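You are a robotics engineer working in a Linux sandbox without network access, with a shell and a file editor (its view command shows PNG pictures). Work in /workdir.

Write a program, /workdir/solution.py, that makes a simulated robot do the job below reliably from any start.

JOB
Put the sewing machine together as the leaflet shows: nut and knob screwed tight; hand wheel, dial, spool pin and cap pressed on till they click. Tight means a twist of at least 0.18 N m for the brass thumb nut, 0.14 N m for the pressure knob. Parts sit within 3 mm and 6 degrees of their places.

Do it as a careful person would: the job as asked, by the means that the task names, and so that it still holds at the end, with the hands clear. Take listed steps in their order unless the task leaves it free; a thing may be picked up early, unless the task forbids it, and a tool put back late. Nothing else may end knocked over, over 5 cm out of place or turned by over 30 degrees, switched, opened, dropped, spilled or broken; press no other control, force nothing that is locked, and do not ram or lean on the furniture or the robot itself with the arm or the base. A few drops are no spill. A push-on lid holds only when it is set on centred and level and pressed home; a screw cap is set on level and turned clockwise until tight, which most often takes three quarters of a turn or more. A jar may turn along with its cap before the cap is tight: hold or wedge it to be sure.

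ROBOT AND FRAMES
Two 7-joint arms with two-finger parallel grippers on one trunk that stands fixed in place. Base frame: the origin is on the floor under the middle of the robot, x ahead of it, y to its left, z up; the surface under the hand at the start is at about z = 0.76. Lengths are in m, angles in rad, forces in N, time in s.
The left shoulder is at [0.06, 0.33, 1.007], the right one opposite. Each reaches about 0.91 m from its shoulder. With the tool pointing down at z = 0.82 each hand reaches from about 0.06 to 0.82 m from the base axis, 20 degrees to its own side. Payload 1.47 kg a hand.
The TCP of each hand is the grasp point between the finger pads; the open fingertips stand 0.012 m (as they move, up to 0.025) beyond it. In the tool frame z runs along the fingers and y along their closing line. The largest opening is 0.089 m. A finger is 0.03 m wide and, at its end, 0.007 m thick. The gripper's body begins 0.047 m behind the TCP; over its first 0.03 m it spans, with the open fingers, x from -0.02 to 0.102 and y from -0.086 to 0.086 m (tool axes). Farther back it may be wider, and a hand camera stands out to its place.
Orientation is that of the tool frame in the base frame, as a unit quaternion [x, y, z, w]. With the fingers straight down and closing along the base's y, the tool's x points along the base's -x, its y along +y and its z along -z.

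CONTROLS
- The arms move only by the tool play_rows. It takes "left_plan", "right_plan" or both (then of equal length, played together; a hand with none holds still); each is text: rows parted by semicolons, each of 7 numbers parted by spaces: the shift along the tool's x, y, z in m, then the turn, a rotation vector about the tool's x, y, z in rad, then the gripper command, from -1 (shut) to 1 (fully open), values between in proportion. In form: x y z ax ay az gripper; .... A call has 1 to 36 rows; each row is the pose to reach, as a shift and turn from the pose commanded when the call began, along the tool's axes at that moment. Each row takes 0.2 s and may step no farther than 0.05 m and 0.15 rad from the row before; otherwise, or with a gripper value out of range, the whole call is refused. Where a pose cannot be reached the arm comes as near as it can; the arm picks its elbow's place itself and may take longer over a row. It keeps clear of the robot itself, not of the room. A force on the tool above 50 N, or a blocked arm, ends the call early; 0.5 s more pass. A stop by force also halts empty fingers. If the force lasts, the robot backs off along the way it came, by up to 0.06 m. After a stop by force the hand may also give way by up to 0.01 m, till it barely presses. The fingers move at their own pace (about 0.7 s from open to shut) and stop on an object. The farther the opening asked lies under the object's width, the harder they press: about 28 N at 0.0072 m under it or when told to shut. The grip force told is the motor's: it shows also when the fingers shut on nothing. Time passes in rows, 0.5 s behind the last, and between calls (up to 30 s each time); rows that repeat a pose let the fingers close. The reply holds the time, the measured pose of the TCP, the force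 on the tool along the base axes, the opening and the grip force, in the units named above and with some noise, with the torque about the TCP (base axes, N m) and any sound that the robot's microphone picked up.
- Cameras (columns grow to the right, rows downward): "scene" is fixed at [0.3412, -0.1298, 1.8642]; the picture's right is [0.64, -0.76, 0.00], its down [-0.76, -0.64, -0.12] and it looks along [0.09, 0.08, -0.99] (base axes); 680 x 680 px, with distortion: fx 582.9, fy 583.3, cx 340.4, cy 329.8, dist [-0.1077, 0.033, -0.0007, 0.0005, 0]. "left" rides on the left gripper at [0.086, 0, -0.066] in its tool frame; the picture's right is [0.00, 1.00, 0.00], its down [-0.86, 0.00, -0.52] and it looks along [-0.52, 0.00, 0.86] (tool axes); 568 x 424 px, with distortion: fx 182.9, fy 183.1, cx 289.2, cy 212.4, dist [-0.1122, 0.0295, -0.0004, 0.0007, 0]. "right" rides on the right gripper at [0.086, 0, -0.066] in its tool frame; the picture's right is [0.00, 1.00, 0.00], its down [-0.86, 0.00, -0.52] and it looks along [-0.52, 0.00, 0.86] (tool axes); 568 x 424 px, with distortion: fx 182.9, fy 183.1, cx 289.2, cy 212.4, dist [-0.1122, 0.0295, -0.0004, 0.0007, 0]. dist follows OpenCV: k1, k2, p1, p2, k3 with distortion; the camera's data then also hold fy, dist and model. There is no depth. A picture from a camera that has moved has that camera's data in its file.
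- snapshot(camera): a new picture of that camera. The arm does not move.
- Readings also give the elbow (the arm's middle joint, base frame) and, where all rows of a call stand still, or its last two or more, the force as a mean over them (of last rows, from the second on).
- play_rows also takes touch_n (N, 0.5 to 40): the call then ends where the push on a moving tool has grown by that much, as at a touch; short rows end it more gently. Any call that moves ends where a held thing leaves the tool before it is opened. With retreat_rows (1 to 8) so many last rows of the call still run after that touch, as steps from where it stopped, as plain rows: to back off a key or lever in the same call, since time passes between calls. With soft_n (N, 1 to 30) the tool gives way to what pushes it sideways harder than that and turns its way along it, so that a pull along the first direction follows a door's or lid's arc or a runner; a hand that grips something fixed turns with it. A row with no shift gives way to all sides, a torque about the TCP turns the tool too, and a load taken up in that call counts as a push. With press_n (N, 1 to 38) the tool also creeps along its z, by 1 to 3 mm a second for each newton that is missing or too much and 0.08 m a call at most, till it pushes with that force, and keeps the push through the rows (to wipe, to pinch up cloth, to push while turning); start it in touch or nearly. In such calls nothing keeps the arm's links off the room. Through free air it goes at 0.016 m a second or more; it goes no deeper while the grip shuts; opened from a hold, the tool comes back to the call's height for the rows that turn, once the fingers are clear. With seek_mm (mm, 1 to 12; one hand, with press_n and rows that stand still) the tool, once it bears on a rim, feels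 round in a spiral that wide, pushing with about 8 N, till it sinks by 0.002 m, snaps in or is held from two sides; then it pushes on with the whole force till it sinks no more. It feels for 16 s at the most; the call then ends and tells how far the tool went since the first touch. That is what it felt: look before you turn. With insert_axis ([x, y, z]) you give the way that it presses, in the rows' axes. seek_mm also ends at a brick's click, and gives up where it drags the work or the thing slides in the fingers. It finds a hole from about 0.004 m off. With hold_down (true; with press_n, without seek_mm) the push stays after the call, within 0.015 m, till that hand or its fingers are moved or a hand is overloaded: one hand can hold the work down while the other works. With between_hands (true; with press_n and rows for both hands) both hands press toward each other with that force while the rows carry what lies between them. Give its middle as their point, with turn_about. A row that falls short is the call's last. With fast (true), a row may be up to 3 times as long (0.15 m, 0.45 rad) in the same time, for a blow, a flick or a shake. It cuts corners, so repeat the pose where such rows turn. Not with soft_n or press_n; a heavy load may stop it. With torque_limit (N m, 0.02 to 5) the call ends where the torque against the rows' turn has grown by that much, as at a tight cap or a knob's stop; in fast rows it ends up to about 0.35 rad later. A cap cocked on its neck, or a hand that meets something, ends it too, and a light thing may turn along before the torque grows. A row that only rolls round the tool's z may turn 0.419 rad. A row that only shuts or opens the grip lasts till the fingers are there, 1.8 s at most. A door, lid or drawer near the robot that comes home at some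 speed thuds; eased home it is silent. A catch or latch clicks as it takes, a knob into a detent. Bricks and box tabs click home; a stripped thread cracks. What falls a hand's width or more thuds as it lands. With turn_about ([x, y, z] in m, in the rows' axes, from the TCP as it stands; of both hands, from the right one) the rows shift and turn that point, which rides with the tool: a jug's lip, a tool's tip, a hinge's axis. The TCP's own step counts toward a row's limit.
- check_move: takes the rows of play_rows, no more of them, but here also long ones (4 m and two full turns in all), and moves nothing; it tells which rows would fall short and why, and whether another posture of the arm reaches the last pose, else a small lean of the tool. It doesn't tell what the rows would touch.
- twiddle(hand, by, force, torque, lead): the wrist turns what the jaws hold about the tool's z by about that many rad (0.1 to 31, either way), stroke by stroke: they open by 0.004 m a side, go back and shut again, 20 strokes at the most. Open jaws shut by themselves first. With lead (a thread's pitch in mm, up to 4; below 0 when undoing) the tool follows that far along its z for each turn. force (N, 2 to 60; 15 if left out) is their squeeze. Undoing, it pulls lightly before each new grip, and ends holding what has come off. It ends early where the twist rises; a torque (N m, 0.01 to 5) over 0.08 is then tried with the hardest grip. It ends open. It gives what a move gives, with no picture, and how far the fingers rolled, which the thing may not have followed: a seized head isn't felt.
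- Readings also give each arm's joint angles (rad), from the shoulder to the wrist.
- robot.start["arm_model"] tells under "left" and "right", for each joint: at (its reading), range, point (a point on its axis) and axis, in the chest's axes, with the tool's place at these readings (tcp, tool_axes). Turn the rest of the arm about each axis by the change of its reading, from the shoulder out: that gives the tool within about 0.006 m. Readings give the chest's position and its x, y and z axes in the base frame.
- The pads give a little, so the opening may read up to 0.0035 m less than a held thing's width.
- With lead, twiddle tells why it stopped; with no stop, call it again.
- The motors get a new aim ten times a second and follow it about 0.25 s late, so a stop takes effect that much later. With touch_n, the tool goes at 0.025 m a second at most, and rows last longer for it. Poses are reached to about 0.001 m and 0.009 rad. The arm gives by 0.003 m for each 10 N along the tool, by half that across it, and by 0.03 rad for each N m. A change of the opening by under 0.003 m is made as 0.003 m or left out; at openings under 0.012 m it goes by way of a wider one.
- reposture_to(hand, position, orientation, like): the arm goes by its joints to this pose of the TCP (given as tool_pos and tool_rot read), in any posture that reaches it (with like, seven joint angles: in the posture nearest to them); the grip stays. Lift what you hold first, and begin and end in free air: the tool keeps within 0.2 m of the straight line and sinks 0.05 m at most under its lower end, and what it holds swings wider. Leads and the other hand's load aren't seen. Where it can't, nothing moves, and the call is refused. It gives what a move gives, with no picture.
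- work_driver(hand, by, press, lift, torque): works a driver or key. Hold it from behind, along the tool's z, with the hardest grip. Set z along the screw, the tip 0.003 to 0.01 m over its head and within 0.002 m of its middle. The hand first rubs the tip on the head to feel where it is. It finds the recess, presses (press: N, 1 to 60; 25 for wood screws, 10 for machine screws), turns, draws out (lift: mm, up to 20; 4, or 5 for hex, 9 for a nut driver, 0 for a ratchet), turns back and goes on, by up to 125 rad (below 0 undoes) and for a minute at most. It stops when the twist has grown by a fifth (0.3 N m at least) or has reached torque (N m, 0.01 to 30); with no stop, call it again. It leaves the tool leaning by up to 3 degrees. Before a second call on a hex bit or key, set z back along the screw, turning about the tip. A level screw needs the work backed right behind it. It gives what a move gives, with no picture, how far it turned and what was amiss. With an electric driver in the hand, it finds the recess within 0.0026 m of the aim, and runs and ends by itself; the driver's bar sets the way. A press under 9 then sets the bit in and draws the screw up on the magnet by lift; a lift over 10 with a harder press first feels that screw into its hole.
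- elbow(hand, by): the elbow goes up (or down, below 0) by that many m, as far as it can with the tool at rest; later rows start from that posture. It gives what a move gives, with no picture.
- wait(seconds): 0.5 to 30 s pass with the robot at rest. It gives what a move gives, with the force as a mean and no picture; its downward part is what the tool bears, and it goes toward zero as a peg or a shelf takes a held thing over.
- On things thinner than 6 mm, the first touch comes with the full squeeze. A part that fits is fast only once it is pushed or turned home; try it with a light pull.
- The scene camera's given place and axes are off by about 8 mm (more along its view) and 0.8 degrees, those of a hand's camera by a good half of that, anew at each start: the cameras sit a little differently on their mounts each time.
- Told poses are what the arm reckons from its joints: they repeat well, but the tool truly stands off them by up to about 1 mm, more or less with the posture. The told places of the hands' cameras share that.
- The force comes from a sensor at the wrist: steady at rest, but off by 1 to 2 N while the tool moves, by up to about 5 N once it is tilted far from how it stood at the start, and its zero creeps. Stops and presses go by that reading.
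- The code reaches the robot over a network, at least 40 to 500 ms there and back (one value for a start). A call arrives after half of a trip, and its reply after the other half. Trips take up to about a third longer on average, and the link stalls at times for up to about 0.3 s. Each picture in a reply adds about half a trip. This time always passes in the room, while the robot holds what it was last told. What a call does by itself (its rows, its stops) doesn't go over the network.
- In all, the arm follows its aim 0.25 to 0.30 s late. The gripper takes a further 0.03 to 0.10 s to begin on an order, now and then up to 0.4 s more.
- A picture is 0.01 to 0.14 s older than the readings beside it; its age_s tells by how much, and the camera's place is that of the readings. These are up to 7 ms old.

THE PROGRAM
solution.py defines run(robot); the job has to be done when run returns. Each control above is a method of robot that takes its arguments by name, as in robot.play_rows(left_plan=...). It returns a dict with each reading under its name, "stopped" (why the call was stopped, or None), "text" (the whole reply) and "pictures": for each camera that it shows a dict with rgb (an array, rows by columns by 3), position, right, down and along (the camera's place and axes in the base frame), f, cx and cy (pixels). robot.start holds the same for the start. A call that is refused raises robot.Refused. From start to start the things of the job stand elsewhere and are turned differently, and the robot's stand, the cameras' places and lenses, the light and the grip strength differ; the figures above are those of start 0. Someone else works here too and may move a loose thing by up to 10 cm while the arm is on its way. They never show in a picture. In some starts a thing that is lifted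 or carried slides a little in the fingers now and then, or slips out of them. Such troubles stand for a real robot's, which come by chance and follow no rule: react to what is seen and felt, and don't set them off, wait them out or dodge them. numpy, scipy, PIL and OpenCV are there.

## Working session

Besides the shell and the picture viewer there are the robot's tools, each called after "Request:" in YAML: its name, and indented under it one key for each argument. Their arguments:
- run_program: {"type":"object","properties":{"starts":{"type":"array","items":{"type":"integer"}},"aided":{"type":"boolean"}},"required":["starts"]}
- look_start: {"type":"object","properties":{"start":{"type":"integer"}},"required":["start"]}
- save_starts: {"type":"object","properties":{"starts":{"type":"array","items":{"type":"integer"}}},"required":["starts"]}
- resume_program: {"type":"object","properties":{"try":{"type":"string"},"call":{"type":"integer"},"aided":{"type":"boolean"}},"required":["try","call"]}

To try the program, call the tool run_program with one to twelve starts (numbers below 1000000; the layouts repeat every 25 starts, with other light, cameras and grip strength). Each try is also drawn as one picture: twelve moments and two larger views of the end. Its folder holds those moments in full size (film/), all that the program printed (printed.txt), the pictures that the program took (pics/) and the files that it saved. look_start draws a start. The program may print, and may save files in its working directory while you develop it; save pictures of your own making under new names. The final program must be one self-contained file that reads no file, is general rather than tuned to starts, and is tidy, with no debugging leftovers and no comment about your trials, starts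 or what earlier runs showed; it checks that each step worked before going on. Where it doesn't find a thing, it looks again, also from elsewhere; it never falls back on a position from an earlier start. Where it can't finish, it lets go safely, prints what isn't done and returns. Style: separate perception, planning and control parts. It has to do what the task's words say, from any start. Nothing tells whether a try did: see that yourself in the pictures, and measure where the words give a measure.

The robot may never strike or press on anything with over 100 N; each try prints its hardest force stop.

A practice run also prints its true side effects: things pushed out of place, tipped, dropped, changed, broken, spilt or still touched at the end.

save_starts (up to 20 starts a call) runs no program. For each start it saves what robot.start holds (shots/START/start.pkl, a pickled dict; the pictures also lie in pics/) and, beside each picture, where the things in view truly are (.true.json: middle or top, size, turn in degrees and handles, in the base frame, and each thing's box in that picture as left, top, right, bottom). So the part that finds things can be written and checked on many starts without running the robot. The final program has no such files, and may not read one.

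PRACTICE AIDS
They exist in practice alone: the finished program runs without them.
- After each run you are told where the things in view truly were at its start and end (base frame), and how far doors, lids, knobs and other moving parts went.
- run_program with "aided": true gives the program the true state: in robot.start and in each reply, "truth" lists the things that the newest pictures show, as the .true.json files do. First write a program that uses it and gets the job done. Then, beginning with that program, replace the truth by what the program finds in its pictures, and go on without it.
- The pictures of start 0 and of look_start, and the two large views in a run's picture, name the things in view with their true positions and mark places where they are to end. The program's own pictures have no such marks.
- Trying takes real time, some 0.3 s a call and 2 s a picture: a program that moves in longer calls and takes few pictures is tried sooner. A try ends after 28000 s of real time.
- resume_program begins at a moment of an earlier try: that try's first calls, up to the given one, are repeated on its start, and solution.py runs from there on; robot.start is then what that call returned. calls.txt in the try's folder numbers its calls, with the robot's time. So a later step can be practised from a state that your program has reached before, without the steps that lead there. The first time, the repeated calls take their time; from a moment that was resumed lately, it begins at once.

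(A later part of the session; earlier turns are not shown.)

```bash
cd /workdir/dev; ls -la; wc -l p*.py q_dev.py; cat build.sh; cat cfg.json
```

```text
total 260
drwxr-xr-x 4 agent agent  4096 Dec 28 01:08 .
drwxr-xr-x 9 agent agent  4096 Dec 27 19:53 ..
drwxr-xr-x 2 agent agent  4096 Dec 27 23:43 bak19
drwxr-xr-x 2 agent agent  4096 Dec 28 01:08 bak20
-rwxr-xr-x 1 agent agent   127 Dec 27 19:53 build.sh
-rw-r--r-- 1 agent agent   176 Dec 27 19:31 cal006_left.npy
-rw-r--r-- 1 agent agent   176 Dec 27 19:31 cal006_right.npy
-rw-r--r-- 1 agent agent    28 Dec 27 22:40 cfg.json
-rw-r--r-- 1 agent agent   814 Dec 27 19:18 e1.py
-rw-r--r-- 1 agent agent  3681 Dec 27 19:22 e2.py
-rw-r--r-- 1 agent agent  2483 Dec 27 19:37 e3.py
-rw-r--r-- 1 agent agent  1800 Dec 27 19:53 fake.py
-rw-r--r-- 1 agent agent  3764 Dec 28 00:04 lib.py
-rw-r--r-- 1 agent agent  1832 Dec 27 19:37 m1.py
-rw-r--r-- 1 agent agent  3512 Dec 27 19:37 m2.py
-rw-r--r-- 1 agent agent  2996 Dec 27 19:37 m3.py
-rw-r--r-- 1 agent agent  4734 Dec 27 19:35 meas.py
-rw-r--r-- 1 agent agent  1619 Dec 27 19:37 ortho.py
-rw-r--r-- 1 agent agent 15750 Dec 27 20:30 p0_head.py
-rw-r--r-- 1 agent agent 18783 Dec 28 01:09 p1_kit.py
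-rw-r--r-- 1 agent agent 32472 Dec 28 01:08 p2_fit.py
-rw-r--r-- 1 agent agent 24723 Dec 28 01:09 p3_plan.py
-rw-r--r-- 1 agent agent 12959 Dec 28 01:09 p4_ctrl.py
-rw-r--r-- 1 agent agent 28063 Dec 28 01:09 p5_job.py
-rw-r--r-- 1 agent agent 12643 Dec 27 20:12 poses.pkl
-rwxr-xr-x 1 agent agent   285 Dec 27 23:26 pr.sh
-rw-r--r-- 1 agent agent  2174 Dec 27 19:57 q_collect.py
-rw-r--r-- 1 agent agent  3605 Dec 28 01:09 q_dev.py
-rwxr-xr-x 1 agent agent   331 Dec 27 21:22 tr.sh
-rw-r--r-- 1 agent agent  1617 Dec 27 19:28 vw.py
-rw-r--r-- 1 agent agent  5085 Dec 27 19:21 xlib.py
   357 p0_head.py
   372 p1_kit.py
   625 p2_fit.py
   447 p3_plan.py
   260 p4_ctrl.py
   514 p5_job.py
    56 q_dev.py
  2631 total
#!/bin/bash
cd /workdir/dev; cat p[0-9]*.py "$@" > ../solution.py; python -m py_compile ../solution.py && wc -l ../solution.py
{"until":null,"state":null}
```

```bash
cd /workdir/dev; cat p0_head.py p1_kit.py
```

```text
"""Assembles the toy sewing machine of the leaflet with two arms.

Layout of this file:
  1. geometry    frames, and the shapes of the parts, the kit's board and the hand
  2. perception  fits those shapes to the edges and colours in the pictures
  3. planning    kinematics, clearance, and the choice of hand, grasp and path
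  4. control     guarded moves, gripping and feeling parts into place
  5. the job     the leaflet's steps in their order, each checked before the next

Lengths are in metres, except in the shape tables, which are in millimetres.
"""
import copy
import functools
import math

import cv2
import numpy as np
from scipy import linalg, ndimage
from scipy.spatial.transform import Rotation

MM = 0.001
DEG = math.pi / 180
X, Y, Z = np.eye(3)
HANDS = ("left", "right")


# =============================================================================
# 1. Geometry
# =============================================================================

def unit(v):
    v = np.asarray(v, float)
    return v / (np.linalg.norm(v, axis=-1, keepdims=True) + 1e-12)


def turn(vector):
    """Rotation matrix of a rotation vector."""
    return cv2.Rodrigues(np.asarray(vector, float))[0]


def turn_vector(matrix):
    return Rotation.from_matrix(matrix).as_rotvec()


def turn_between(a, b):
    """The shortest rotation that takes direction a to direction b."""
    a, b = unit(a), unit(b)
    axis = np.cross(a, b)
    if np.linalg.norm(axis) < 1e-6:
        axis = np.cross(a, Y if abs(a[1]) < 0.9 else X)
    return turn(unit(axis) * angle_between(a, b))


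def angle_between(a, b):
    return math.acos(np.clip(unit(a) @ unit(b), -1, 1))


def frame(position=(0, 0, 0), axes=None):
    pose = np.eye(4)
    pose[:3, 3] = position
    if axes is not None:
        pose[:3, :3] = axes
    return pose


def frame_mm(position, axis=Z):
    return frame(np.asarray(position, float) * MM, turn_between(Z, axis))


def inverse(pose):
    return frame(-pose[:3, :3].T @ pose[:3, 3], pose[:3, :3].T)


def carry(pose, points):
    return points @ pose[:3, :3].T + pose[:3, 3]


def shifted(pose, shift):
    return frame(pose[:3, 3] + shift, pose[:3, :3])


def nudged(pose, step):
    """The pose after a shift and a turn about its own origin, both along the outer axes."""
    return frame(pose[:3, 3] + step[:3], turn(step[3:]) @ pose[:3, :3])


def difference(pose, origin):
    """The step that nudges origin onto pose."""
    return np.r_[pose[:3, 3] - origin[:3, 3], turn_vector(pose[:3, :3] @ origin[:3, :3].T)]


def nearest_rotation(matrix):
    left, _, right = np.linalg.svd(matrix)
    return left @ right


def between(a, b, share):
    return nudged(a, share * difference(b, a))


def grid(*ranges):
    return np.stack(np.meshgrid(*ranges, indexing="ij"), -1).reshape(-1, len(ranges))


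def heading(angle):
    return np.array([math.cos(angle), math.sin(angle), 0.0])


class Solids:
    """A set of boxes and cylinders (round about their own z), for sight lines and clearance."""

    def __init__(self, poses=(), halves=(), rounds=()):
        self.poses = np.reshape(poses, (-1, 4, 4))
        self.halves = np.reshape(halves, (-1, 3))
        self.rounds = np.array(rounds, bool)

    def __add__(self, other):
        return Solids(np.r_[self.poses, other.poses], np.r_[self.halves, other.halves],
                      np.r_[self.rounds, other.rounds])

    def at(self, pose):
        return Solids(pose @ self.poses, self.halves, self.rounds)

    def subset(self, keep):
        return Solids(self.poses[keep], self.halves[keep], self.rounds[keep])

    def local(self, points):
        return (points[None] - self.poses[:, None, :3, 3]) @ self.poses[:, :3, :3]

    def distances(self, points):
        """Signed distance from each solid (rows) to each point (columns)."""
        p = np.abs(self.local(points))
        p[self.rounds, :, 0] = np.hypot(p[self.rounds, :, 0], p[self.rounds, :, 1])
        p[self.rounds, :, 1] = -1.0
        p -= self.halves[:, None]
        inside = np.minimum(np.maximum(np.maximum(p[..., 0], p[..., 1]), p[..., 2]), 0)
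        np.maximum(p, 0, out=p)
        return np.sqrt(np.einsum("kni,kni->kn", p, p)) + inside

    def clearance(self, points):
        return self.distances(points).min(0, initial=1.0)

    def near(self, point, radius):
        return self.subset(self.distances(point[None])[:, 0] < radius)

    def heights(self, points):
        """The top of the highest upright solid at each of the places."""
        over = (np.abs(self.local(points)[..., :2]) <= self.halves[:, None, :2]).all(-1)
        return np.where(over, (self.poses[:, 2, 3] + self.halves[:, 2])[:, None], 0).max(0, initial=0)

    def hide(self, points, eye):
        """Which of the points can't be seen from the eye."""
        if not len(self.poses) or not len(points):
            return np.zeros(len(points), bool)
        start = self.local(points)
        ray = self.local(eye[None]) - start + 1e-12
        half = self.halves[:, None] - 0.3 * MM
        a, b = (-half - start) / ray, (half - start) / ray
        enter, leave = np.minimum(a, b).max(-1), np.maximum(a, b).min(-1)
        o, d = start[self.rounds, :, :2], ray[self.rounds, :, :2]
        dd, od = (d * d).sum(-1), (o * d).sum(-1)
        square = od * od - dd * ((o * o).sum(-1) - half[self.rounds, :, 0] ** 2)
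        root = np.sign(square) * np.sqrt(np.abs(square))
        enter[self.rounds] = np.maximum(enter[self.rounds], (-od - root) / dd)
        leave[self.rounds] = np.minimum(leave[self.rounds], (-od + root) / dd)
        return ((enter < leave) & (leave > 0) & (enter < 1)).any(0)


class Shape:
    """A rigid thing in its own frame: edge samples, coloured skin samples and solids.

    An edge sample has a point, a tangent, the normals of the two faces that meet there, the
    radius to which it is rounded, a side (+1 or -1 on the outline of a rod, else 0), a length
    and a weight.  A skin sample has a point, a normal and an area.  The building methods take
    millimetres.
    """

    def __init__(self, spacing=2.0):
        self.spacing = spacing
        self.edges = np.zeros((0, 16))
        self.skin = np.zeros((0, 7))
        self.paints = np.zeros(0, object)
        self.solids = Solids()

    def _edge(self, at, points, tangent, n1, n2, length, bevel=0.0, side=0, weight=1.0):
        rows = np.zeros((len(points), 16))
        rows[:, :3] = carry(at, points * MM)
        for column, direction in ((3, tangent), (6, n1), (9, n2)):
            rows[:, column:column + 3] = unit(direction) @ at[:3, :3].T
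        rows[:, 12:] = bevel * MM, side, length / len(points) * MM, weight
        self.edges = np.r_[self.edges, rows]

    def _skin(self, at, points, normal, paint, area):
        if paint:
            normals = np.broadcast_to(unit(normal) @ at[:3, :3].T, points.shape)
            areas = np.full(len(points), area * MM ** 2 / len(points))
            self.skin = np.r_[self.skin, np.c_[carry(at, points * MM), normals, areas]]
            self.paints = np.r_[self.paints, [paint] * len(points)]

    def _sheet(self, a, b, normal, paint, spacing=None):
        """Skin over the flat rectangle with those opposite corners."""
        points = grid(*(self._between(p, q, spacing or 2 * self.spacing) for p, q in zip(a, b)))
        self._skin(np.eye(4), points, normal, paint, np.prod(np.sort(np.abs(np.subtract(b, a)))[1:]))

    def _between(self, a, b, spacing=None):
        a, b = np.asarray(a, float), np.asarray(b, float)
        count = max(1, round(np.linalg.norm(b - a) / (spacing or self.spacing) + 0.013))
        return a + np.multiply.outer((np.arange(count) + 0.5) / count, b - a)

    def _around(self, radius, start=0.0, end=2 * math.pi, spacing=None):
        spacing = min(spacing or self.spacing, 0.5 * radius + 0.1) / (radius + 0.1)
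        angles = self._between(start, end, spacing)
        return np.c_[np.cos(angles), np.sin(angles), 0 * angles]

    def line(self, a, b, n1=Z, n2=None, bevel=0.0, weight=1.0):
        along = np.subtract(b, a)
        self._edge(np.eye(4), self._between(a, b), along, n1, n1 if n2 is None else n2,
                   np.linalg.norm(along), bevel, weight=weight)
        return self

    def circle(self, centre, radius, axis=Z, n1=(0, 1), n2=(0, 1), bevel=0.0, weight=1.0,
               arc=(0.0, 2 * math.pi)):
        """A round edge; its faces' normals are given as (outward, along the axis)."""
        out = self._around(radius, *arc)
        self._edge(frame_mm(centre, axis), out * radius, np.cross(Z, out),
                   n1[0] * out + n1[1] * Z, n2[0] * out + n2[1] * Z,
                   radius * (arc[1] - arc[0]), bevel, weight=weight)
        return self

    def rectangle(self, x, y, z, weight=1.0):
        """The outline of a level patch that faces up."""
        corners = [(x[0], y[0], z), (x[1], y[0], z), (x[1], y[1], z), (x[0], y[1], z)]
        for a, b in zip(corners, corners[1:] + corners[:1]):
            self.line(a, b, weight=weight)
        return self

    def spot(self, centre, radius, axis=Z, paint="hole", weight=1.0):
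        """The mouth of a hole, or a round mark."""
        points = self._around(0.4 * radius, spacing=3.0) * 0.4 * radius
        self._skin(frame_mm(centre, axis), points, Z, paint, math.pi * radius ** 2)
        return self.circle(centre, radius, axis, weight=weight)

    def box(self, x, y, z, shrink=0.0):
        low, high = np.array([x, y, z], float).T * MM
        half = (high - low) / 2 - shrink * MM
        self.solids += Solids(frame((low + high) / 2), half, [False])
        return self

    def cylinder(self, centre, radius, z, axis=Z):
        pose = frame_mm(centre, axis) @ frame_mm((0, 0, (z[0] + z[1]) / 2))
        self.solids += Solids(pose, np.array([radius, radius, (z[1] - z[0]) / 2]) * MM, [True])
        return self

    def lathe(self, profile, centre=(0, 0, 0), axis=Z):
        """A round body.  The profile runs up its outside, in rows of (radius, height, weight of
        the edge there, paint of the face that follows)."""
        at = frame_mm(centre, axis)
        knots = np.array([row[:2] for row in profile], float)
        normals = unit(np.diff(knots, axis=0)[:, ::-1] * [1, -1])
        for i, (radius, height, weight, paint) in enumerate(profile):
            if weight:
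                self.circle(carry(at, Z * height * MM) / MM, radius, axis, normals[max(i - 1, 0)],
                            normals[min(i, len(normals) - 1)], weight=weight)
            if i == len(normals):
                break
            (next_radius, next_height), normal = knots[i + 1], normals[i]
            if normal[0] > 0.99:
                self.cylinder(centre, min(radius, next_radius), (height, next_height), axis)
                if next_height - height >= 2.5:
                    for side in (-1, 1):
                        self._edge(at, self._between(Z * height, Z * next_height), Z, X, X,
                                   next_height - height, (radius + next_radius) / 2, side)
            rings = self._between(knots[i], knots[i + 1], 2 * self.spacing)
            band = np.linalg.norm(knots[i + 1] - knots[i]) / len(rings)
            for r, z in rings:
                out = self._around(r, spacing=2 * self.spacing)
                self._skin(at, out * r + Z * z, normal[0] * out + normal[1] * Z, paint, 2 * math.pi * r * band)
        return self

    def block(self, x, y, z, paint=None, corner=0.0, bevel=0.0, weights=(1.0, 1.0, 1.0),
              solid=True):
        """A block with upright corners rounded by corner and level edges rounded by bevel.
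        The weights are those of its bottom, upright and top edges."""
        centres = [(x[1] - corner, y[1] - corner), (x[0] + corner, y[1] - corner),
                   (x[0] + corner, y[0] + corner), (x[1] - corner, y[0] + corner)]
        for i, centre in enumerate(centres):
            before, out = heading(i * math.pi / 2), heading((i + 1) * math.pi / 2)
            a, b = np.r_[centre, 0] + corner * out, np.r_[centres[(i + 1) % 4], 0] + corner * out
            for height, up, weight in ((z[0], -1, weights[0]), (z[1], 1, weights[2])):
                if weight:
                    self.line(a + Z * height, b + Z * height, out, up * Z, bevel, weight)
                    if corner > 2.5:
                        self.circle((*centre, height), corner, Z, (1, 0), (0, up), bevel, weight,
                                    (i * math.pi / 2, (i + 1) * math.pi / 2))
            if weights[1]:
                tip = a + corner * before
                self.line(tip + Z * (z[0] + bevel), tip + Z * (z[1] - bevel), before, out, corner,
                          weights[1])
            self._sheet(a + Z * (z[0] + bevel), b + Z * (z[1] - bevel), out, paint)
        inset = 0.3 * corner + bevel
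        for height, up in ((z[0], -Z), (z[1], Z)):
            self._sheet((x[0] + inset, y[0] + inset, height), (x[1] - inset, y[1] - inset, height), up, paint)
        return self.box(x, y, z, 0.3 * bevel) if solid and corner <= bevel else (
            self._rounded_solid(x, y, z, corner, bevel) if solid else self)

    def _rounded_solid(self, x, y, z, corner, bevel):
        cut = 0.6 * corner
        self.box((x[0] + cut, x[1] - cut), y, z, 0.3 * bevel)
        return self.box(x, (y[0] + cut, y[1] - cut), z, 0.3 * bevel)

    def patch(self, x, y, z, paint, spacing=None):
        """Repaints a level patch, seen from above; with no paint, it just wipes it."""
        sx, sy, up = self.skin[:, [0, 1, 5]].T
        keep = ~((sx > x[0] * MM) & (sx < x[1] * MM) & (sy > y[0] * MM) & (sy < y[1] * MM) & (up > 0.9))
        self.skin, self.paints = self.skin[keep], self.paints[keep]
        self._sheet((x[0], y[0], z), (x[1], y[1], z), Z, paint, spacing)
        return self

    def joined(self, other, pose):
        """This shape and another, which has that pose in its frame, as one."""
        both = Shape(self.spacing)
        edges, skin = other.edges.copy(), other.skin.copy()
        for rows, directions in ((edges, (3, 6, 9)), (skin, (3,))):
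            rows[:, :3] = carry(pose, rows[:, :3])
            for column in directions:
                rows[:, column:column + 3] = rows[:, column:column + 3] @ pose[:3, :3].T
        both.edges, both.skin = np.r_[self.edges, edges], np.r_[self.skin, skin]
        both.paints, both.solids = np.r_[self.paints, other.paints], self.solids + other.solids.at(pose)
        return both

    def hull(self):
        """Points spread over the whole surface."""
        return np.r_[self.edges[self.edges[:, 13] == 0, :3], self.skin[:, :3]]

    def outline(self, eye):
        """Edge points as seen from the eye, and their weights (zero where they face away)."""
        point, tangent, n1, n2 = (self.edges[:, i:i + 3] for i in (0, 3, 6, 9))
        bevel, side, _, weight = self.edges[:, 12:].T
        mitre = (n1 + n2) / (1 + dot(n1, n2))[:, None]
        core = point - (bevel * (side == 0))[:, None] * mitre
        sight = eye - core
< truncated lines 342-437 >
...hape(3.0).block((-22.2, 22.2), (-24, 156), (76.4, 115.5), "teal", 4.8, 4.8, (0, 0, 1))
    for side in (-1, 1):
        s.line((22.2 * side, 36, 76.4), (22.2 * side, 148.4, 76.4), side * X, -Z, 1.5)
    s.block((-22.2, 22.2), (-24, 24), (0, 112), "teal", 4.8, 0, (0.3, 1, 0))
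    s.block((-28.6, 28.6), (148.4, 192.3), (43, 120.6), "teal", 6.6, 6.6)
    s.patch((-11, 11), (15, 113), 115.5, None)
    s.rectangle((-9.9, 9.9), (16.6, 111.6), 115.5).rectangle((-3.1, 3.1), (16.6, 111.6), 115.5)
    s.spot((0, 0, 115.5), 4.63).spot((-14.3, 170.3, 120.6), 3.75).circle((-14.3, 170.3, 120.6), 5.95)
    s.spot((-22.2, 104.8, 94.5), 3.42, -X).spot((0, -24, 90), 4.4, -Y)
    s.lathe([(2.7, 120.6, 0, None), (2.7, 131.6, 1, None), (0, 131.6, 0, None)], (15.6, 170.2, 0))
    s.lathe([(2.6, 115.5, 0, None), (2.6, 121.3, 0, None), (1, 123.3, 1, None)], (0, 128.1, 0))
    return s.box((-20, 20), (158, 182), (2, 43))


def cover_shape():
    s = Shape(3.0).block((-19.1, 19.1), (-22.1, 142.1), (0, 10), "cream", 8.3)
    s.patch((-8, 8), (90, 106), 10, None)
    for y, radius in ((0, 4.6), (52, 3.17), (128, 3.5)):
        s.patch((-radius, radius), (y - radius, y + radius), 10, None).spot((0, y, 10), radius)
    s.spot((0, 0, 0), 4.6, -Z).spot((0, 128, 0), 3.5, -Z)
    return s.lathe([(6.9, 10, 0, None), (6.9, 12.9, 1, "steel"), (2.48, 12.9, 0, "steel"),
                    (2.48, 25.2, 0, None), (1.2, 27.2, 1, None), (0, 27.2, 0, None)], (0, 98, 0))


def knob_shape():
    return Shape(1.5).lathe([(0, 0, 0, "black"), (11.8, 0, 0.5, None), (12.5, 0.7, 0.5, "black"),
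                             (12.5, 12.5, 1, "black"), (10.9, 16.3, 1, "black"), (0, 16.3, 0, None)])


def nut_shape():
    s = Shape(1.5).lathe([(4.6, 0, 0, "brass"), (9, 0, 0.5, "brass"), (9, 4.6, 0, "brass"),
                          (13.5, 4.6, 1, "brass"), (13.5, 13.35, 0, None), (12.85, 14, 1, "brass"),
                          (4.6, 14, 0, None)])
    return s.spot((0, 0, 14), 4.1).spot((0, 0, 0), 4.1, -Z)


def bar_shape():
    return Shape(1.5).lathe([(0, -108, 0, None), (0.8, -108, 0.1, None), (0.8, -85, 0, None),
                             (3, -85, 0, "steel"), (3, 0, 0, None), (7, 0, 1, "steel"),
                             (7, 15, 1, None), (5, 17, 1, "steel"), (0, 17, 0, None)])


def pin_shape():
    return Shape(1.5).lathe([(0, -9, 0, None), (1.5, -9, 0.5, None), (2.8, -7, 0, "steel"),
                             (2.8, 0, 0, None), (8, 0, 1, None), (8, 3.5, 1, "steel"),
                             (3.05, 3.5, 0, "steel"), (3.05, 46, 0, None), (2.1, 48, 0, "steel"),
                             (2.1, 55, 0, None), (1, 56.5, 1, None), (0, 56.5, 0, None)])


def dial_shape():
    return Shape(1.5).lathe([(0, -10.5, 0, None), (1.5, -10.5, 1, None), (3, -8.5, 0, "steel"),
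                             (3, 0, 0, "red"), (13.9, 0, 1, "red"), (13.9, 17.3, 0, None),
                             (12.9, 19.3, 1, "red"), (0, 19.3, 0, None)])


def wheel_shape():
    s = Shape(2.0).lathe([(0, -13, 0, None), (2, -13, 1, None), (3.7, -11, 0, "steel"),
                          (3.7, 0, 0, "cream"), (32.9, 0, 1, "cream"), (36, 3, 1, "steel"),
                          (36, 15.1, 1, "cream"), (32.9, 18.1, 1, "cream"), (0, 18.1, 0, None)])
    return s.circle((0, 0, 18.1), 27.9).circle((0, 0, 18.1), 10)


def felt_shape():
    s = Shape(1.5).lathe([(4.2, 0, 0, "green"), (13.9, 0, 1, "green"), (13.9, 4, 1, "green"),
                          (4.2, 4, 0, None)])
    return s.spot((0, 0, 4), 3.6, paint=None).spot((0, 0, 0), 3.6, -Z, None)


def reel_shape():
    s = Shape(1.5).lathe([(5, 0, 0, "pink"), (10.5, 0, 0, None), (12.4, 0, 1, None), (12.4, 2, 0, "pink"),
                          (12.4, 38, 0, None), (12.4, 40, 1, None), (10.5, 40, 0, "pink"), (5, 40, 0, None)])
    for z, up in ((40, Z), (0, -Z)):
        s.spot((0, 0, z), 3.5, up).circle((0, 0, z), 11, up, weight=0.5)
    return s


def cap_shape():
    s = Shape(1.5).lathe([(3, 0, 0, "white"), (12.05, 0, 1, "white"), (12.05, 8.6, 1, "white"),
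                          (10.1, 12, 1, "white"), (0, 12, 0, None)])
    return s.spot((0, 0, 0), 2.4, -Z)


class Grip:
    """Two facing patches by which a part can be held.  In the grip's frame the fingers close
    along y, and the patches span x by z."""

    def __init__(self, width, z, x=(0, 0), y=0.0, spin=0.0):
        self.width = width * MM
        self.frame = frame((0, y * MM, 0), turn(Z * spin))
        spans = [np.linspace(a, b, min(max(round(2 * (b - a)), 1), 40)) for a, b in (x, z)]
        self.patch = grid(spans[0], [0], spans[1]) * MM


class Part:
    """A piece of the machine: how it looks and is held, where it comes and where it belongs.

    spins: in how many turns about its z it is the same; flips: either end may be up.
    rack: its pose in the kit as packed, if it has one; seat: its pose on its carrier.
    depth: how far it slides to go home; clicks: it is pressed on; twist: what makes it tight;
    thread: the pitch and length of its thread; blends: its empty seat looks much like it.
    """

    def __init__(self, name, shape, grips, carrier, seat, depth, rack=None, spins=24, flips=False,
                 clicks=False, twist=0.0, thread=(0.0, 0.0), balance=None, blends=False):
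        self.name, self.shape, self.grips = name, shape, grips
        self.carrier, self.seat, self.depth, self.rack = carrier, seat, depth * MM, rack
        self.clicks, self.twist, self.flips, self.round = clicks, twist, flips, spins > 2
        self.blends = blends
        self.pitch, self.thread = np.array(thread) * MM
        self.hull = shape.hull()
        self.middle = (self.hull.min(0) + self.hull.max(0)) / 2
        self.radius = np.linalg.norm(self.hull - self.middle, axis=1).max()
        self.balance = self.middle if balance is None else np.array(balance) * MM
        self.spins = np.array([frame(axes=turn(Z * 2 * math.pi * i / spins)) for i in range(spins)])
        girth = np.linalg.norm(self.hull[:, :2], axis=1)
        body = self.hull[girth > 0.7 * girth.max(), 2]
        self.flip = frame((body.min() + body.max()) * Z, turn(Y * math.pi))
        self.small = self.radius < 0.04
        self.stands = self.hull[:, 2].min() > -MM and self.radius < 0.1
        self.on_post = self.round and self.stands and carrier not in ("bed", "bobbin case")
        self.pivots = self.radius > 0.055
        self.pose = None
        self.fast = not (clicks or twist)
        self.handled = self.offered = self.fitted = False


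def kit_parts():
    """The parts in the order of the leaflet."""
    by_x = math.pi / 2
    bobbin, bobbin_grips = bobbin_shape(), [Grip(20.2, (0, 12))]
    return [
        Part("bobbin case", case_shape(), [Grip(31.8, (1.5, 9))], "bed", frame_mm((-26, 85, 18.4)), 5,
             blends=True),
        Part("feed dog", dog_shape(), [Grip(27.8, (1, 12.5), (-8, 8)), Grip(20, (1, 12.5), (-12, 12), 0, by_x)],
             "bed", frame_mm((14, 85, 18.4)), 8, spins=2),
        Part("lower bobbin", bobbin, bobbin_grips, "bobbin case", frame_mm((0, 0, 2.4)), 7, flips=True),
        Part("needle plate", plate_shape(), [Grip(10, (5, 15.5), (-34, 2), -17)], "bed",
             frame_mm((-8, 85, 36)), 4, frame_mm((100, 195, 8)), spins=1),
        Part("machine arm", arm_shape(), [Grip(44.4, (82, 111), (30, 140), 0, by_x)], "bed",
             frame_mm((12, -85, 40)), 139.5, frame_mm((133, -85, 0)), spins=1, balance=(0, 79, 80)),
        Part("top cover", cover_shape(), [Grip(38.2, (0, 10), (-10, 130), 0, by_x)], "machine arm",
             frame_mm((0, 0, 115.5)), 24, frame_mm((-125, -58, 8)), spins=1),
        Part("brass thumb nut", nut_shape(), [Grip(27, (4.6, 13.3))], "top cover",
             frame_mm((0, 0, 10.3)), 14, twist=0.18, thread=(1.25, 8)),
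        Part("pressure knob", knob_shape(), [Grip(25, (1, 12.5))], "machine arm",
             frame_mm((15.6, 170.2, 120.6)), 11, twist=0.14, thread=(1.0, 6)),
        Part("needle bar", bar_shape(), [Grip(14, (0, 15))], "machine arm",
             frame_mm((-14.3, 170.3, 120.6)), 108, frame_mm((110, 280, 112.3)), balance=(0, 0, 0)),
        Part("spool pin", pin_shape(), [Grip(6.1, (5, 16))], "top cover", frame_mm((0, 52, 10)), 9,
             frame_mm((110, -285, 13)), clicks=True),
        Part("tension dial", dial_shape(), [Grip(27.8, (0, 17))], "machine arm",
             frame_mm((-22.2, 104.8, 94.5), -X), 10.5, frame_mm((-125.3, 200, 14), -X), clicks=True),
        Part("hand wheel", wheel_shape(), [Grip(72, (3, 15))], "machine arm",
             frame_mm((0, -24, 90), -Y), 13, frame_mm((111, -215.4, 36.3), -Y), clicks=True),
        Part("winder bobbin", bobbin, bobbin_grips, "top cover", frame_mm((0, 98, 12.9)), 14.3, flips=True),
        Part("felt pad", felt_shape(), [Grip(27.8, (0, 4))], "spool pin", frame_mm((0, 0, 3.5)), 53,
             frame_mm((-125, -200, 8)), flips=True),
        Part("cotton reel", reel_shape(), [Grip(24.8, (2, 38))], "spool pin", frame_mm((0, 0, 7.5)), 49,
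             flips=True),
        Part("spool cap", cap_shape(), [Grip(24.1, (0, 8.6))], "spool pin", frame_mm((0, 0, 47.5)), 9,
             clicks=True),
    ]


LENS = frame((0.0863, 0, -0.0666), turn(-Y * math.asin(0.517)) @ turn(Z * math.pi / 2))
FULL_OPENING = 0.089


def finger_reach(width):
    """How far the fingertips stand beyond the TCP; they swing forward as they shut."""
    return math.sqrt(0.055 ** 2 - (width / 2 - 0.0089) ** 2) - 0.0299


@functools.lru_cache(maxsize=None)
def gripper_boxes(width):
    """The hand at an opening in whole millimetres: boxes in the tool frame, each with the
    margin that is to be kept round it."""
    tip, inner = finger_reach(width * MM) / MM, width / 2
    boxes = []
    for side in (-1, 1):
        for x, y, z, margin in ((15, (0, 7), (-13, 0), 0), (15, (0, 12), (-42, -13), 0),
                                (14, (0, 20), (-58, -42), 1.5), (8, (10, 34), (-70, -50), 3),
                                (8, (25, 50 - 0.2 * inner), (-88, -60), 3)):
            boxes.append(((-x, x), sorted((side * (inner + y[0]), side * (inner + y[1]))),
                          (tip + z[0], tip + z[1]), margin))
    return boxes + [((-22, 37), (-52, 52), (-80, -47), 4), ((-35, 38), (-50, 50), (-200, -80), 5),
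                    ((-57, -30), (-18, 18), (-122, -80), 5), ((38, 80), (-8, 8), (-128, -88), 5),
                    ((74, 116), (-16, 16), (-100, -65), 5)]


@functools.lru_cache(maxsize=None)
def gripper_points(width):
    """Points over the hand's surface, with their margins."""
    points, margins = [], []
    for *spans, margin in gripper_boxes(width):
        ranges = [np.linspace(a, b, math.ceil((b - a) / (5 + 1.5 * margin)) + 1) for a, b in spans]
        block = grid(*ranges)
        points.append(block[((block == block.min(0)) | (block == block.max(0))).any(1)])
        margins.append(np.full(len(points[-1]), margin))
    return np.concatenate(points) * MM, np.concatenate(margins) * MM


@functools.lru_cache(maxsize=None)
def gripper_solids(width):
    """What of a hand stands in its own camera's way."""
    shape = Shape()
    for x, y, z, _ in gripper_boxes(width)[:-2]:
        shape.box(x, y, z, -0.9)
    return shape.solids


class World:
    """What is known of the kit and its parts."""

    def __init__(self):
        self.board, self.bed = board_shape(), bed_shape()
        self.parts = {part.name: part for part in kit_parts()}
        self.kit = None
        self.bed_shift = np.eye(4)

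    def pose(self, name):
        return self.kit @ self.bed_shift if name == "bed" else self.parts[name].pose

    def rack_up(self, kit):
        """Notes where the kit lies, and takes it that what is packed on racks is still there."""
        self.kit = kit
        for part in self.parts.values():
            part.pose = None if part.rack is None else kit @ part.rack

    def goal(self, part):
        carrier = self.pose(part.carrier)
        return None if carrier is None else carrier @ part.seat

    def part_solids(self, *left_out):
        return sum((part.shape.solids.at(part.pose) for part in self.parts.values()
                    if part.pose is not None and part.name not in left_out), Solids())

    def solids(self, *left_out):
        bed = Solids() if "bed" in left_out else self.bed.solids.at(self.pose("bed"))
        return self.board.solids.at(self.kit) + bed + self.part_solids(*left_out)

    def floor(self, points):
        """The height of what a loose part would lie on at these places."""
        solids = self.board.solids.at(self.kit) + self.bed.solids.at(self.pose("bed"))
        low = solids.poses[:, 2, 3] + solids.halves[:, 2] < self.kit[2, 3] + BED_HEIGHT + MM
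        return np.maximum(solids.subset(low).heights(points), self.kit[2, 3] - BOARD_THICKNESS)

    def over_bed(self, points):
        return (np.abs(carry(inverse(self.pose("bed")), points)[..., :2]) < np.abs(self.bed.skin[:, :2]).max(0)).all(-1)

    def allows(self, part, pose):
        """Whether a part could be there: over the table, not sunk into it or the kit, and on
        the bed only if the robot has had it."""
        local = inverse(self.kit) @ pose
        return (carry(local, part.middle)[0] > TABLE_EDGE
                and (part.handled or not self.over_bed(carry(pose, part.middle)))
                and self.board.solids.clearance(carry(local, part.hull[::5])).min() > -5 * MM)

    def carriers(self, part):
        """The names of all that the part is built on, down to the bed."""
        return ["bed"] if part.carrier == "bed" else [part.carrier] + self.carriers(self.parts[part.carrier])

    def riders(self, name):
        return [part for part in self.parts.values() if part.fitted and name in self.carriers(part)]

    def assembly(self, name):
        """The bed or a part with all that has been fitted to it, as one shape."""
        shape = self.bed if name == "bed" else self.parts[name].shape
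        for part in self.riders(name):
            shape = shape.joined(part.shape, inverse(self.pose(name)) @ part.pose)
        return shape

    def move(self, name, pose):
        """Notes a new pose of the bed or a part; what is fitted to it goes along."""
        change = pose @ inverse(self.pose(name))
        for part in self.riders(name):
            part.pose = change @ part.pose
        if name == "bed":
            self.bed_shift = inverse(self.kit) @ pose
        else:
            self.parts[name].pose = pose

    def at_seat(self, part, pose):
        goal = self.goal(part)
        return goal is not None and np.linalg.norm(carry(pose, part.middle) - carry(goal, part.middle)) < 5 * MM

    def at_rack(self, part, pose):
        return part.rack is not None and np.linalg.norm((pose - self.kit @ part.rack)[:3, 3]) < 5 * MM

    def seat_offset(self, part):
        """How far the part lies beside the axis of its seat, and how far before the seat."""
        offset = carry(inverse(self.goal(part)), part.pose[:3, 3])
        return np.linalg.norm(offset[:2]), offset[2]
```

```bash
cd /workdir/dev; sed -n 335,357p p0_head.py; sed -n 1,85p p1_kit.py
```

```text
    def outline(self, eye):
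        """Edge points as seen from the eye, and their weights (zero where they face away)."""
        point, tangent, n1, n2 = (self.edges[:, i:i + 3] for i in (0, 3, 6, 9))
        bevel, side, _, weight = self.edges[:, 12:].T
        mitre = (n1 + n2) / (1 + dot(n1, n2))[:, None]
        core = point - (bevel * (side == 0))[:, None] * mitre
        sight = eye - core
        sight -= dot(sight, tangent)[:, None] * tangent
        lean = np.minimum(bevel / (np.linalg.norm(sight, axis=1) + 1e-9), 1)
        sight = unit(sight)
        facing = (dot(n1, sight) > lean + 0.03) * 1 + (dot(n2, sight) > lean + 0.03)
        across = np.cross(tangent, sight)
        across *= np.where(side == 0, np.sign(dot(across, mitre)), side)[:, None]
        grazing = across * np.sqrt(1 - lean ** 2)[:, None] + sight * lean[:, None]
        rim = (side != 0) | (facing == 1)
        normal = np.where(rim[:, None], grazing, unit(mitre))
        shown = rim | ((facing == 2) & (bevel < 1.1 * MM))
        return core + bevel[:, None] * normal, weight * shown


def dot(a, b):
    return np.einsum("...i,...i->...", a, b)



# The kit's frame lies on the board under the middle of the bed.  A part's frame lies in the face
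# on which it is seated, and the part goes home along its own -z.

TABLE_HEIGHT = 0.76
TABLE_EDGE = -0.215
BOARD_THICKNESS = 9 * MM
BED_HEIGHT = 40 * MM


def board_shape():
    """The table, and the board with its rim and the racks that the parts come on."""
    s = Shape(8.0).box((TABLE_EDGE / MM, 700), (-900, 900), (-60, -9)).box((-170, 170), (-340, 340), (-30, 0))
    s.patch((-160, 160), (-330, 330), 0, "wood", 40).patch((-80, 170), (-150, 150), 0, None)
    for side in (-1, 1):
        s.box(sorted((165 * side, 170 * side)), (-340, 340), (-9, 3))
        s.box((-170, 170), sorted((335 * side, 340 * side)), (-9, 3))
        s.box((-142, -108), (45 * side - 3, 45 * side + 7), (0, 8))
        s.box((96 + 30 * side, 104 + 30 * side), (174, 216), (0, 8))
    s.box((-144, -126), (186, 214), (0, 4)).box((80, 142), (-236, -213), (0, 10))
    s.box((98, 122), (268, 292), (0, 112)).box((98, 122), (-297, -273), (0, 12.6))
    return s.box((103, 163), (29, 49), (0, 76)).cylinder((-125, -200, 0), 8, (0, 8))


def bed_shape():
    s = Shape(3.0).block((-65.1, 65.1), (-135.2, 135.2), (10, 40), "cream", 14.6, 0, (0, 0, 1), False)
    well = (54.9, 115.1)
    s.box((-65, 65), (-127, well[0]), (0, 40)).box((-57, 57), (-135, 0), (0, 40))
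    s.box((-60, 60), (well[1], 135), (0, 40)).box((-48, 32), well, (0, 18.4))
    s.box((-65, -54.5), (0, 125), (0, 40)).box((38.5, 65), (0, 125), (0, 40))
    s.box((-56, -48), well, (0, 36)).box((32, 40), well, (0, 36))
    s.patch((-57, 41), (52, 118), 40, None).patch((-46, 30), (57, 113), 18.4, "hole")
    s.rectangle((-54.5, 38.5), well, 40).rectangle((-48, 32), well, 18.4, 0.3)
    for x in (-48, 32):
        s.line((x, well[0], 36), (x, well[1], 36), weight=0.5)
    s.circle((-26, 85, 23), 19.15).circle((-26, 85, 23), 16.55).cylinder((-26, 85, 0), 19.15, (18, 22))
    for y in (77, 93):
        s.cylinder((14, y, 0), 2.1, (18, 26))
    s.box((-15, 39), (-114, -56), (40, 49.7))
    s.rectangle((-15, 39), (-114, -56), 49.7, 0.3).rectangle((-12, 36), (-111, -59), 49.7, 0.3)
    return s.lathe([(3.95, 52, 0, None), (3.95, 179.5, 1, None), (0, 179.5, 0, None)], (12, -85, 0))


def case_shape():
    return Shape(1.5).lathe([(0, 0, 0, "black"), (14.6, 0, 0.5, None), (15.9, 1.4, 0.5, "black"),
                             (15.9, 9, 1, "black"), (11.05, 9, 1, "black"), (11.05, 2, 0.3, "black"),
                             (0, 2, 0, None)])


def dog_shape():
    s = Shape(1.5).block((-10, 10), (-13.9, 13.9), (0, 12.9), "brass", 1.5, 0.5)
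    for y in (-13, 0, 13):
        s.patch((-9.5, 9.5), (y - 1.8, y + 1.8), 15, None)
        s.block((-9, 9), (y - 1.1, y + 1.1), (12.9, 15), "steel", weights=(0, 0, 0.3))
    for y in (-8, 8):
        s.patch((-3.3, 3.3), (y - 3.3, y + 3.3), 12.9, None)
    for y, (z, up) in ((y, end) for y in (-8, 8) for end in ((12.9, Z), (0, -Z))):
        s.spot((0, y, z), 2.76, up)
    return s


def bobbin_shape():
    s = Shape(1.5).lathe([(3.4, 0, 0, "steel"), (10.1, 0, 1, None), (10.1, 0.8, 0, None),
                          (9.3, 0.8, 0, "pink"), (9.3, 11.2, 0, None), (10.1, 11.2, 0, None),
                          (10.1, 12, 1, "steel"), (3.4, 12, 0, None)])
    return s.spot((0, 0, 12), 2.95).spot((0, 0, 0), 2.95, -Z)


def plate_shape():
    s = Shape(3.0).block((-45.6, 45.6), (-29.1, 29.1), (0, 4.2), "steel", 0.5, 0.5)
    s.block((-35, 3), (-21.9, -12.1), (4.2, 15.7), "steel", weights=(0.5, 1, 0))
    s.block((-35, 3), (-20.7, -13.3), (15.7, 16.7), "steel", weights=(0, 0, 1))
    for y in (-12.5, 0, 12.5):
        s.patch((11, 33), (y - 2, y + 2), 4.2, None).rectangle((12, 32.3), (y - 1.44, y + 1.44), 4.2)
    return s.spot((6, 0, 4.2), 2.0)


def arm_shape():
    s = Shape(3.0).block((-22.2, 22.2), (-24, 156), (76.4, 115.5), "teal", 4.8, 4.8, (0, 0, 1))
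    for side in (-1, 1):
        s.line((22.2 * side, 36, 76.4), (22.2 * side, 148.4, 76.4), side * X, -Z, 1.5)
    s.block((-22.2, 22.2), (-24, 24), (0, 112), "teal", 4.8, 0, (0.3, 1, 0))
    s.block((-28.6, 28.6), (148.4, 192.3), (43, 120.6), "teal", 6.6, 6.6)
    s.patch((-11, 11), (15, 113), 115.5, None)
```

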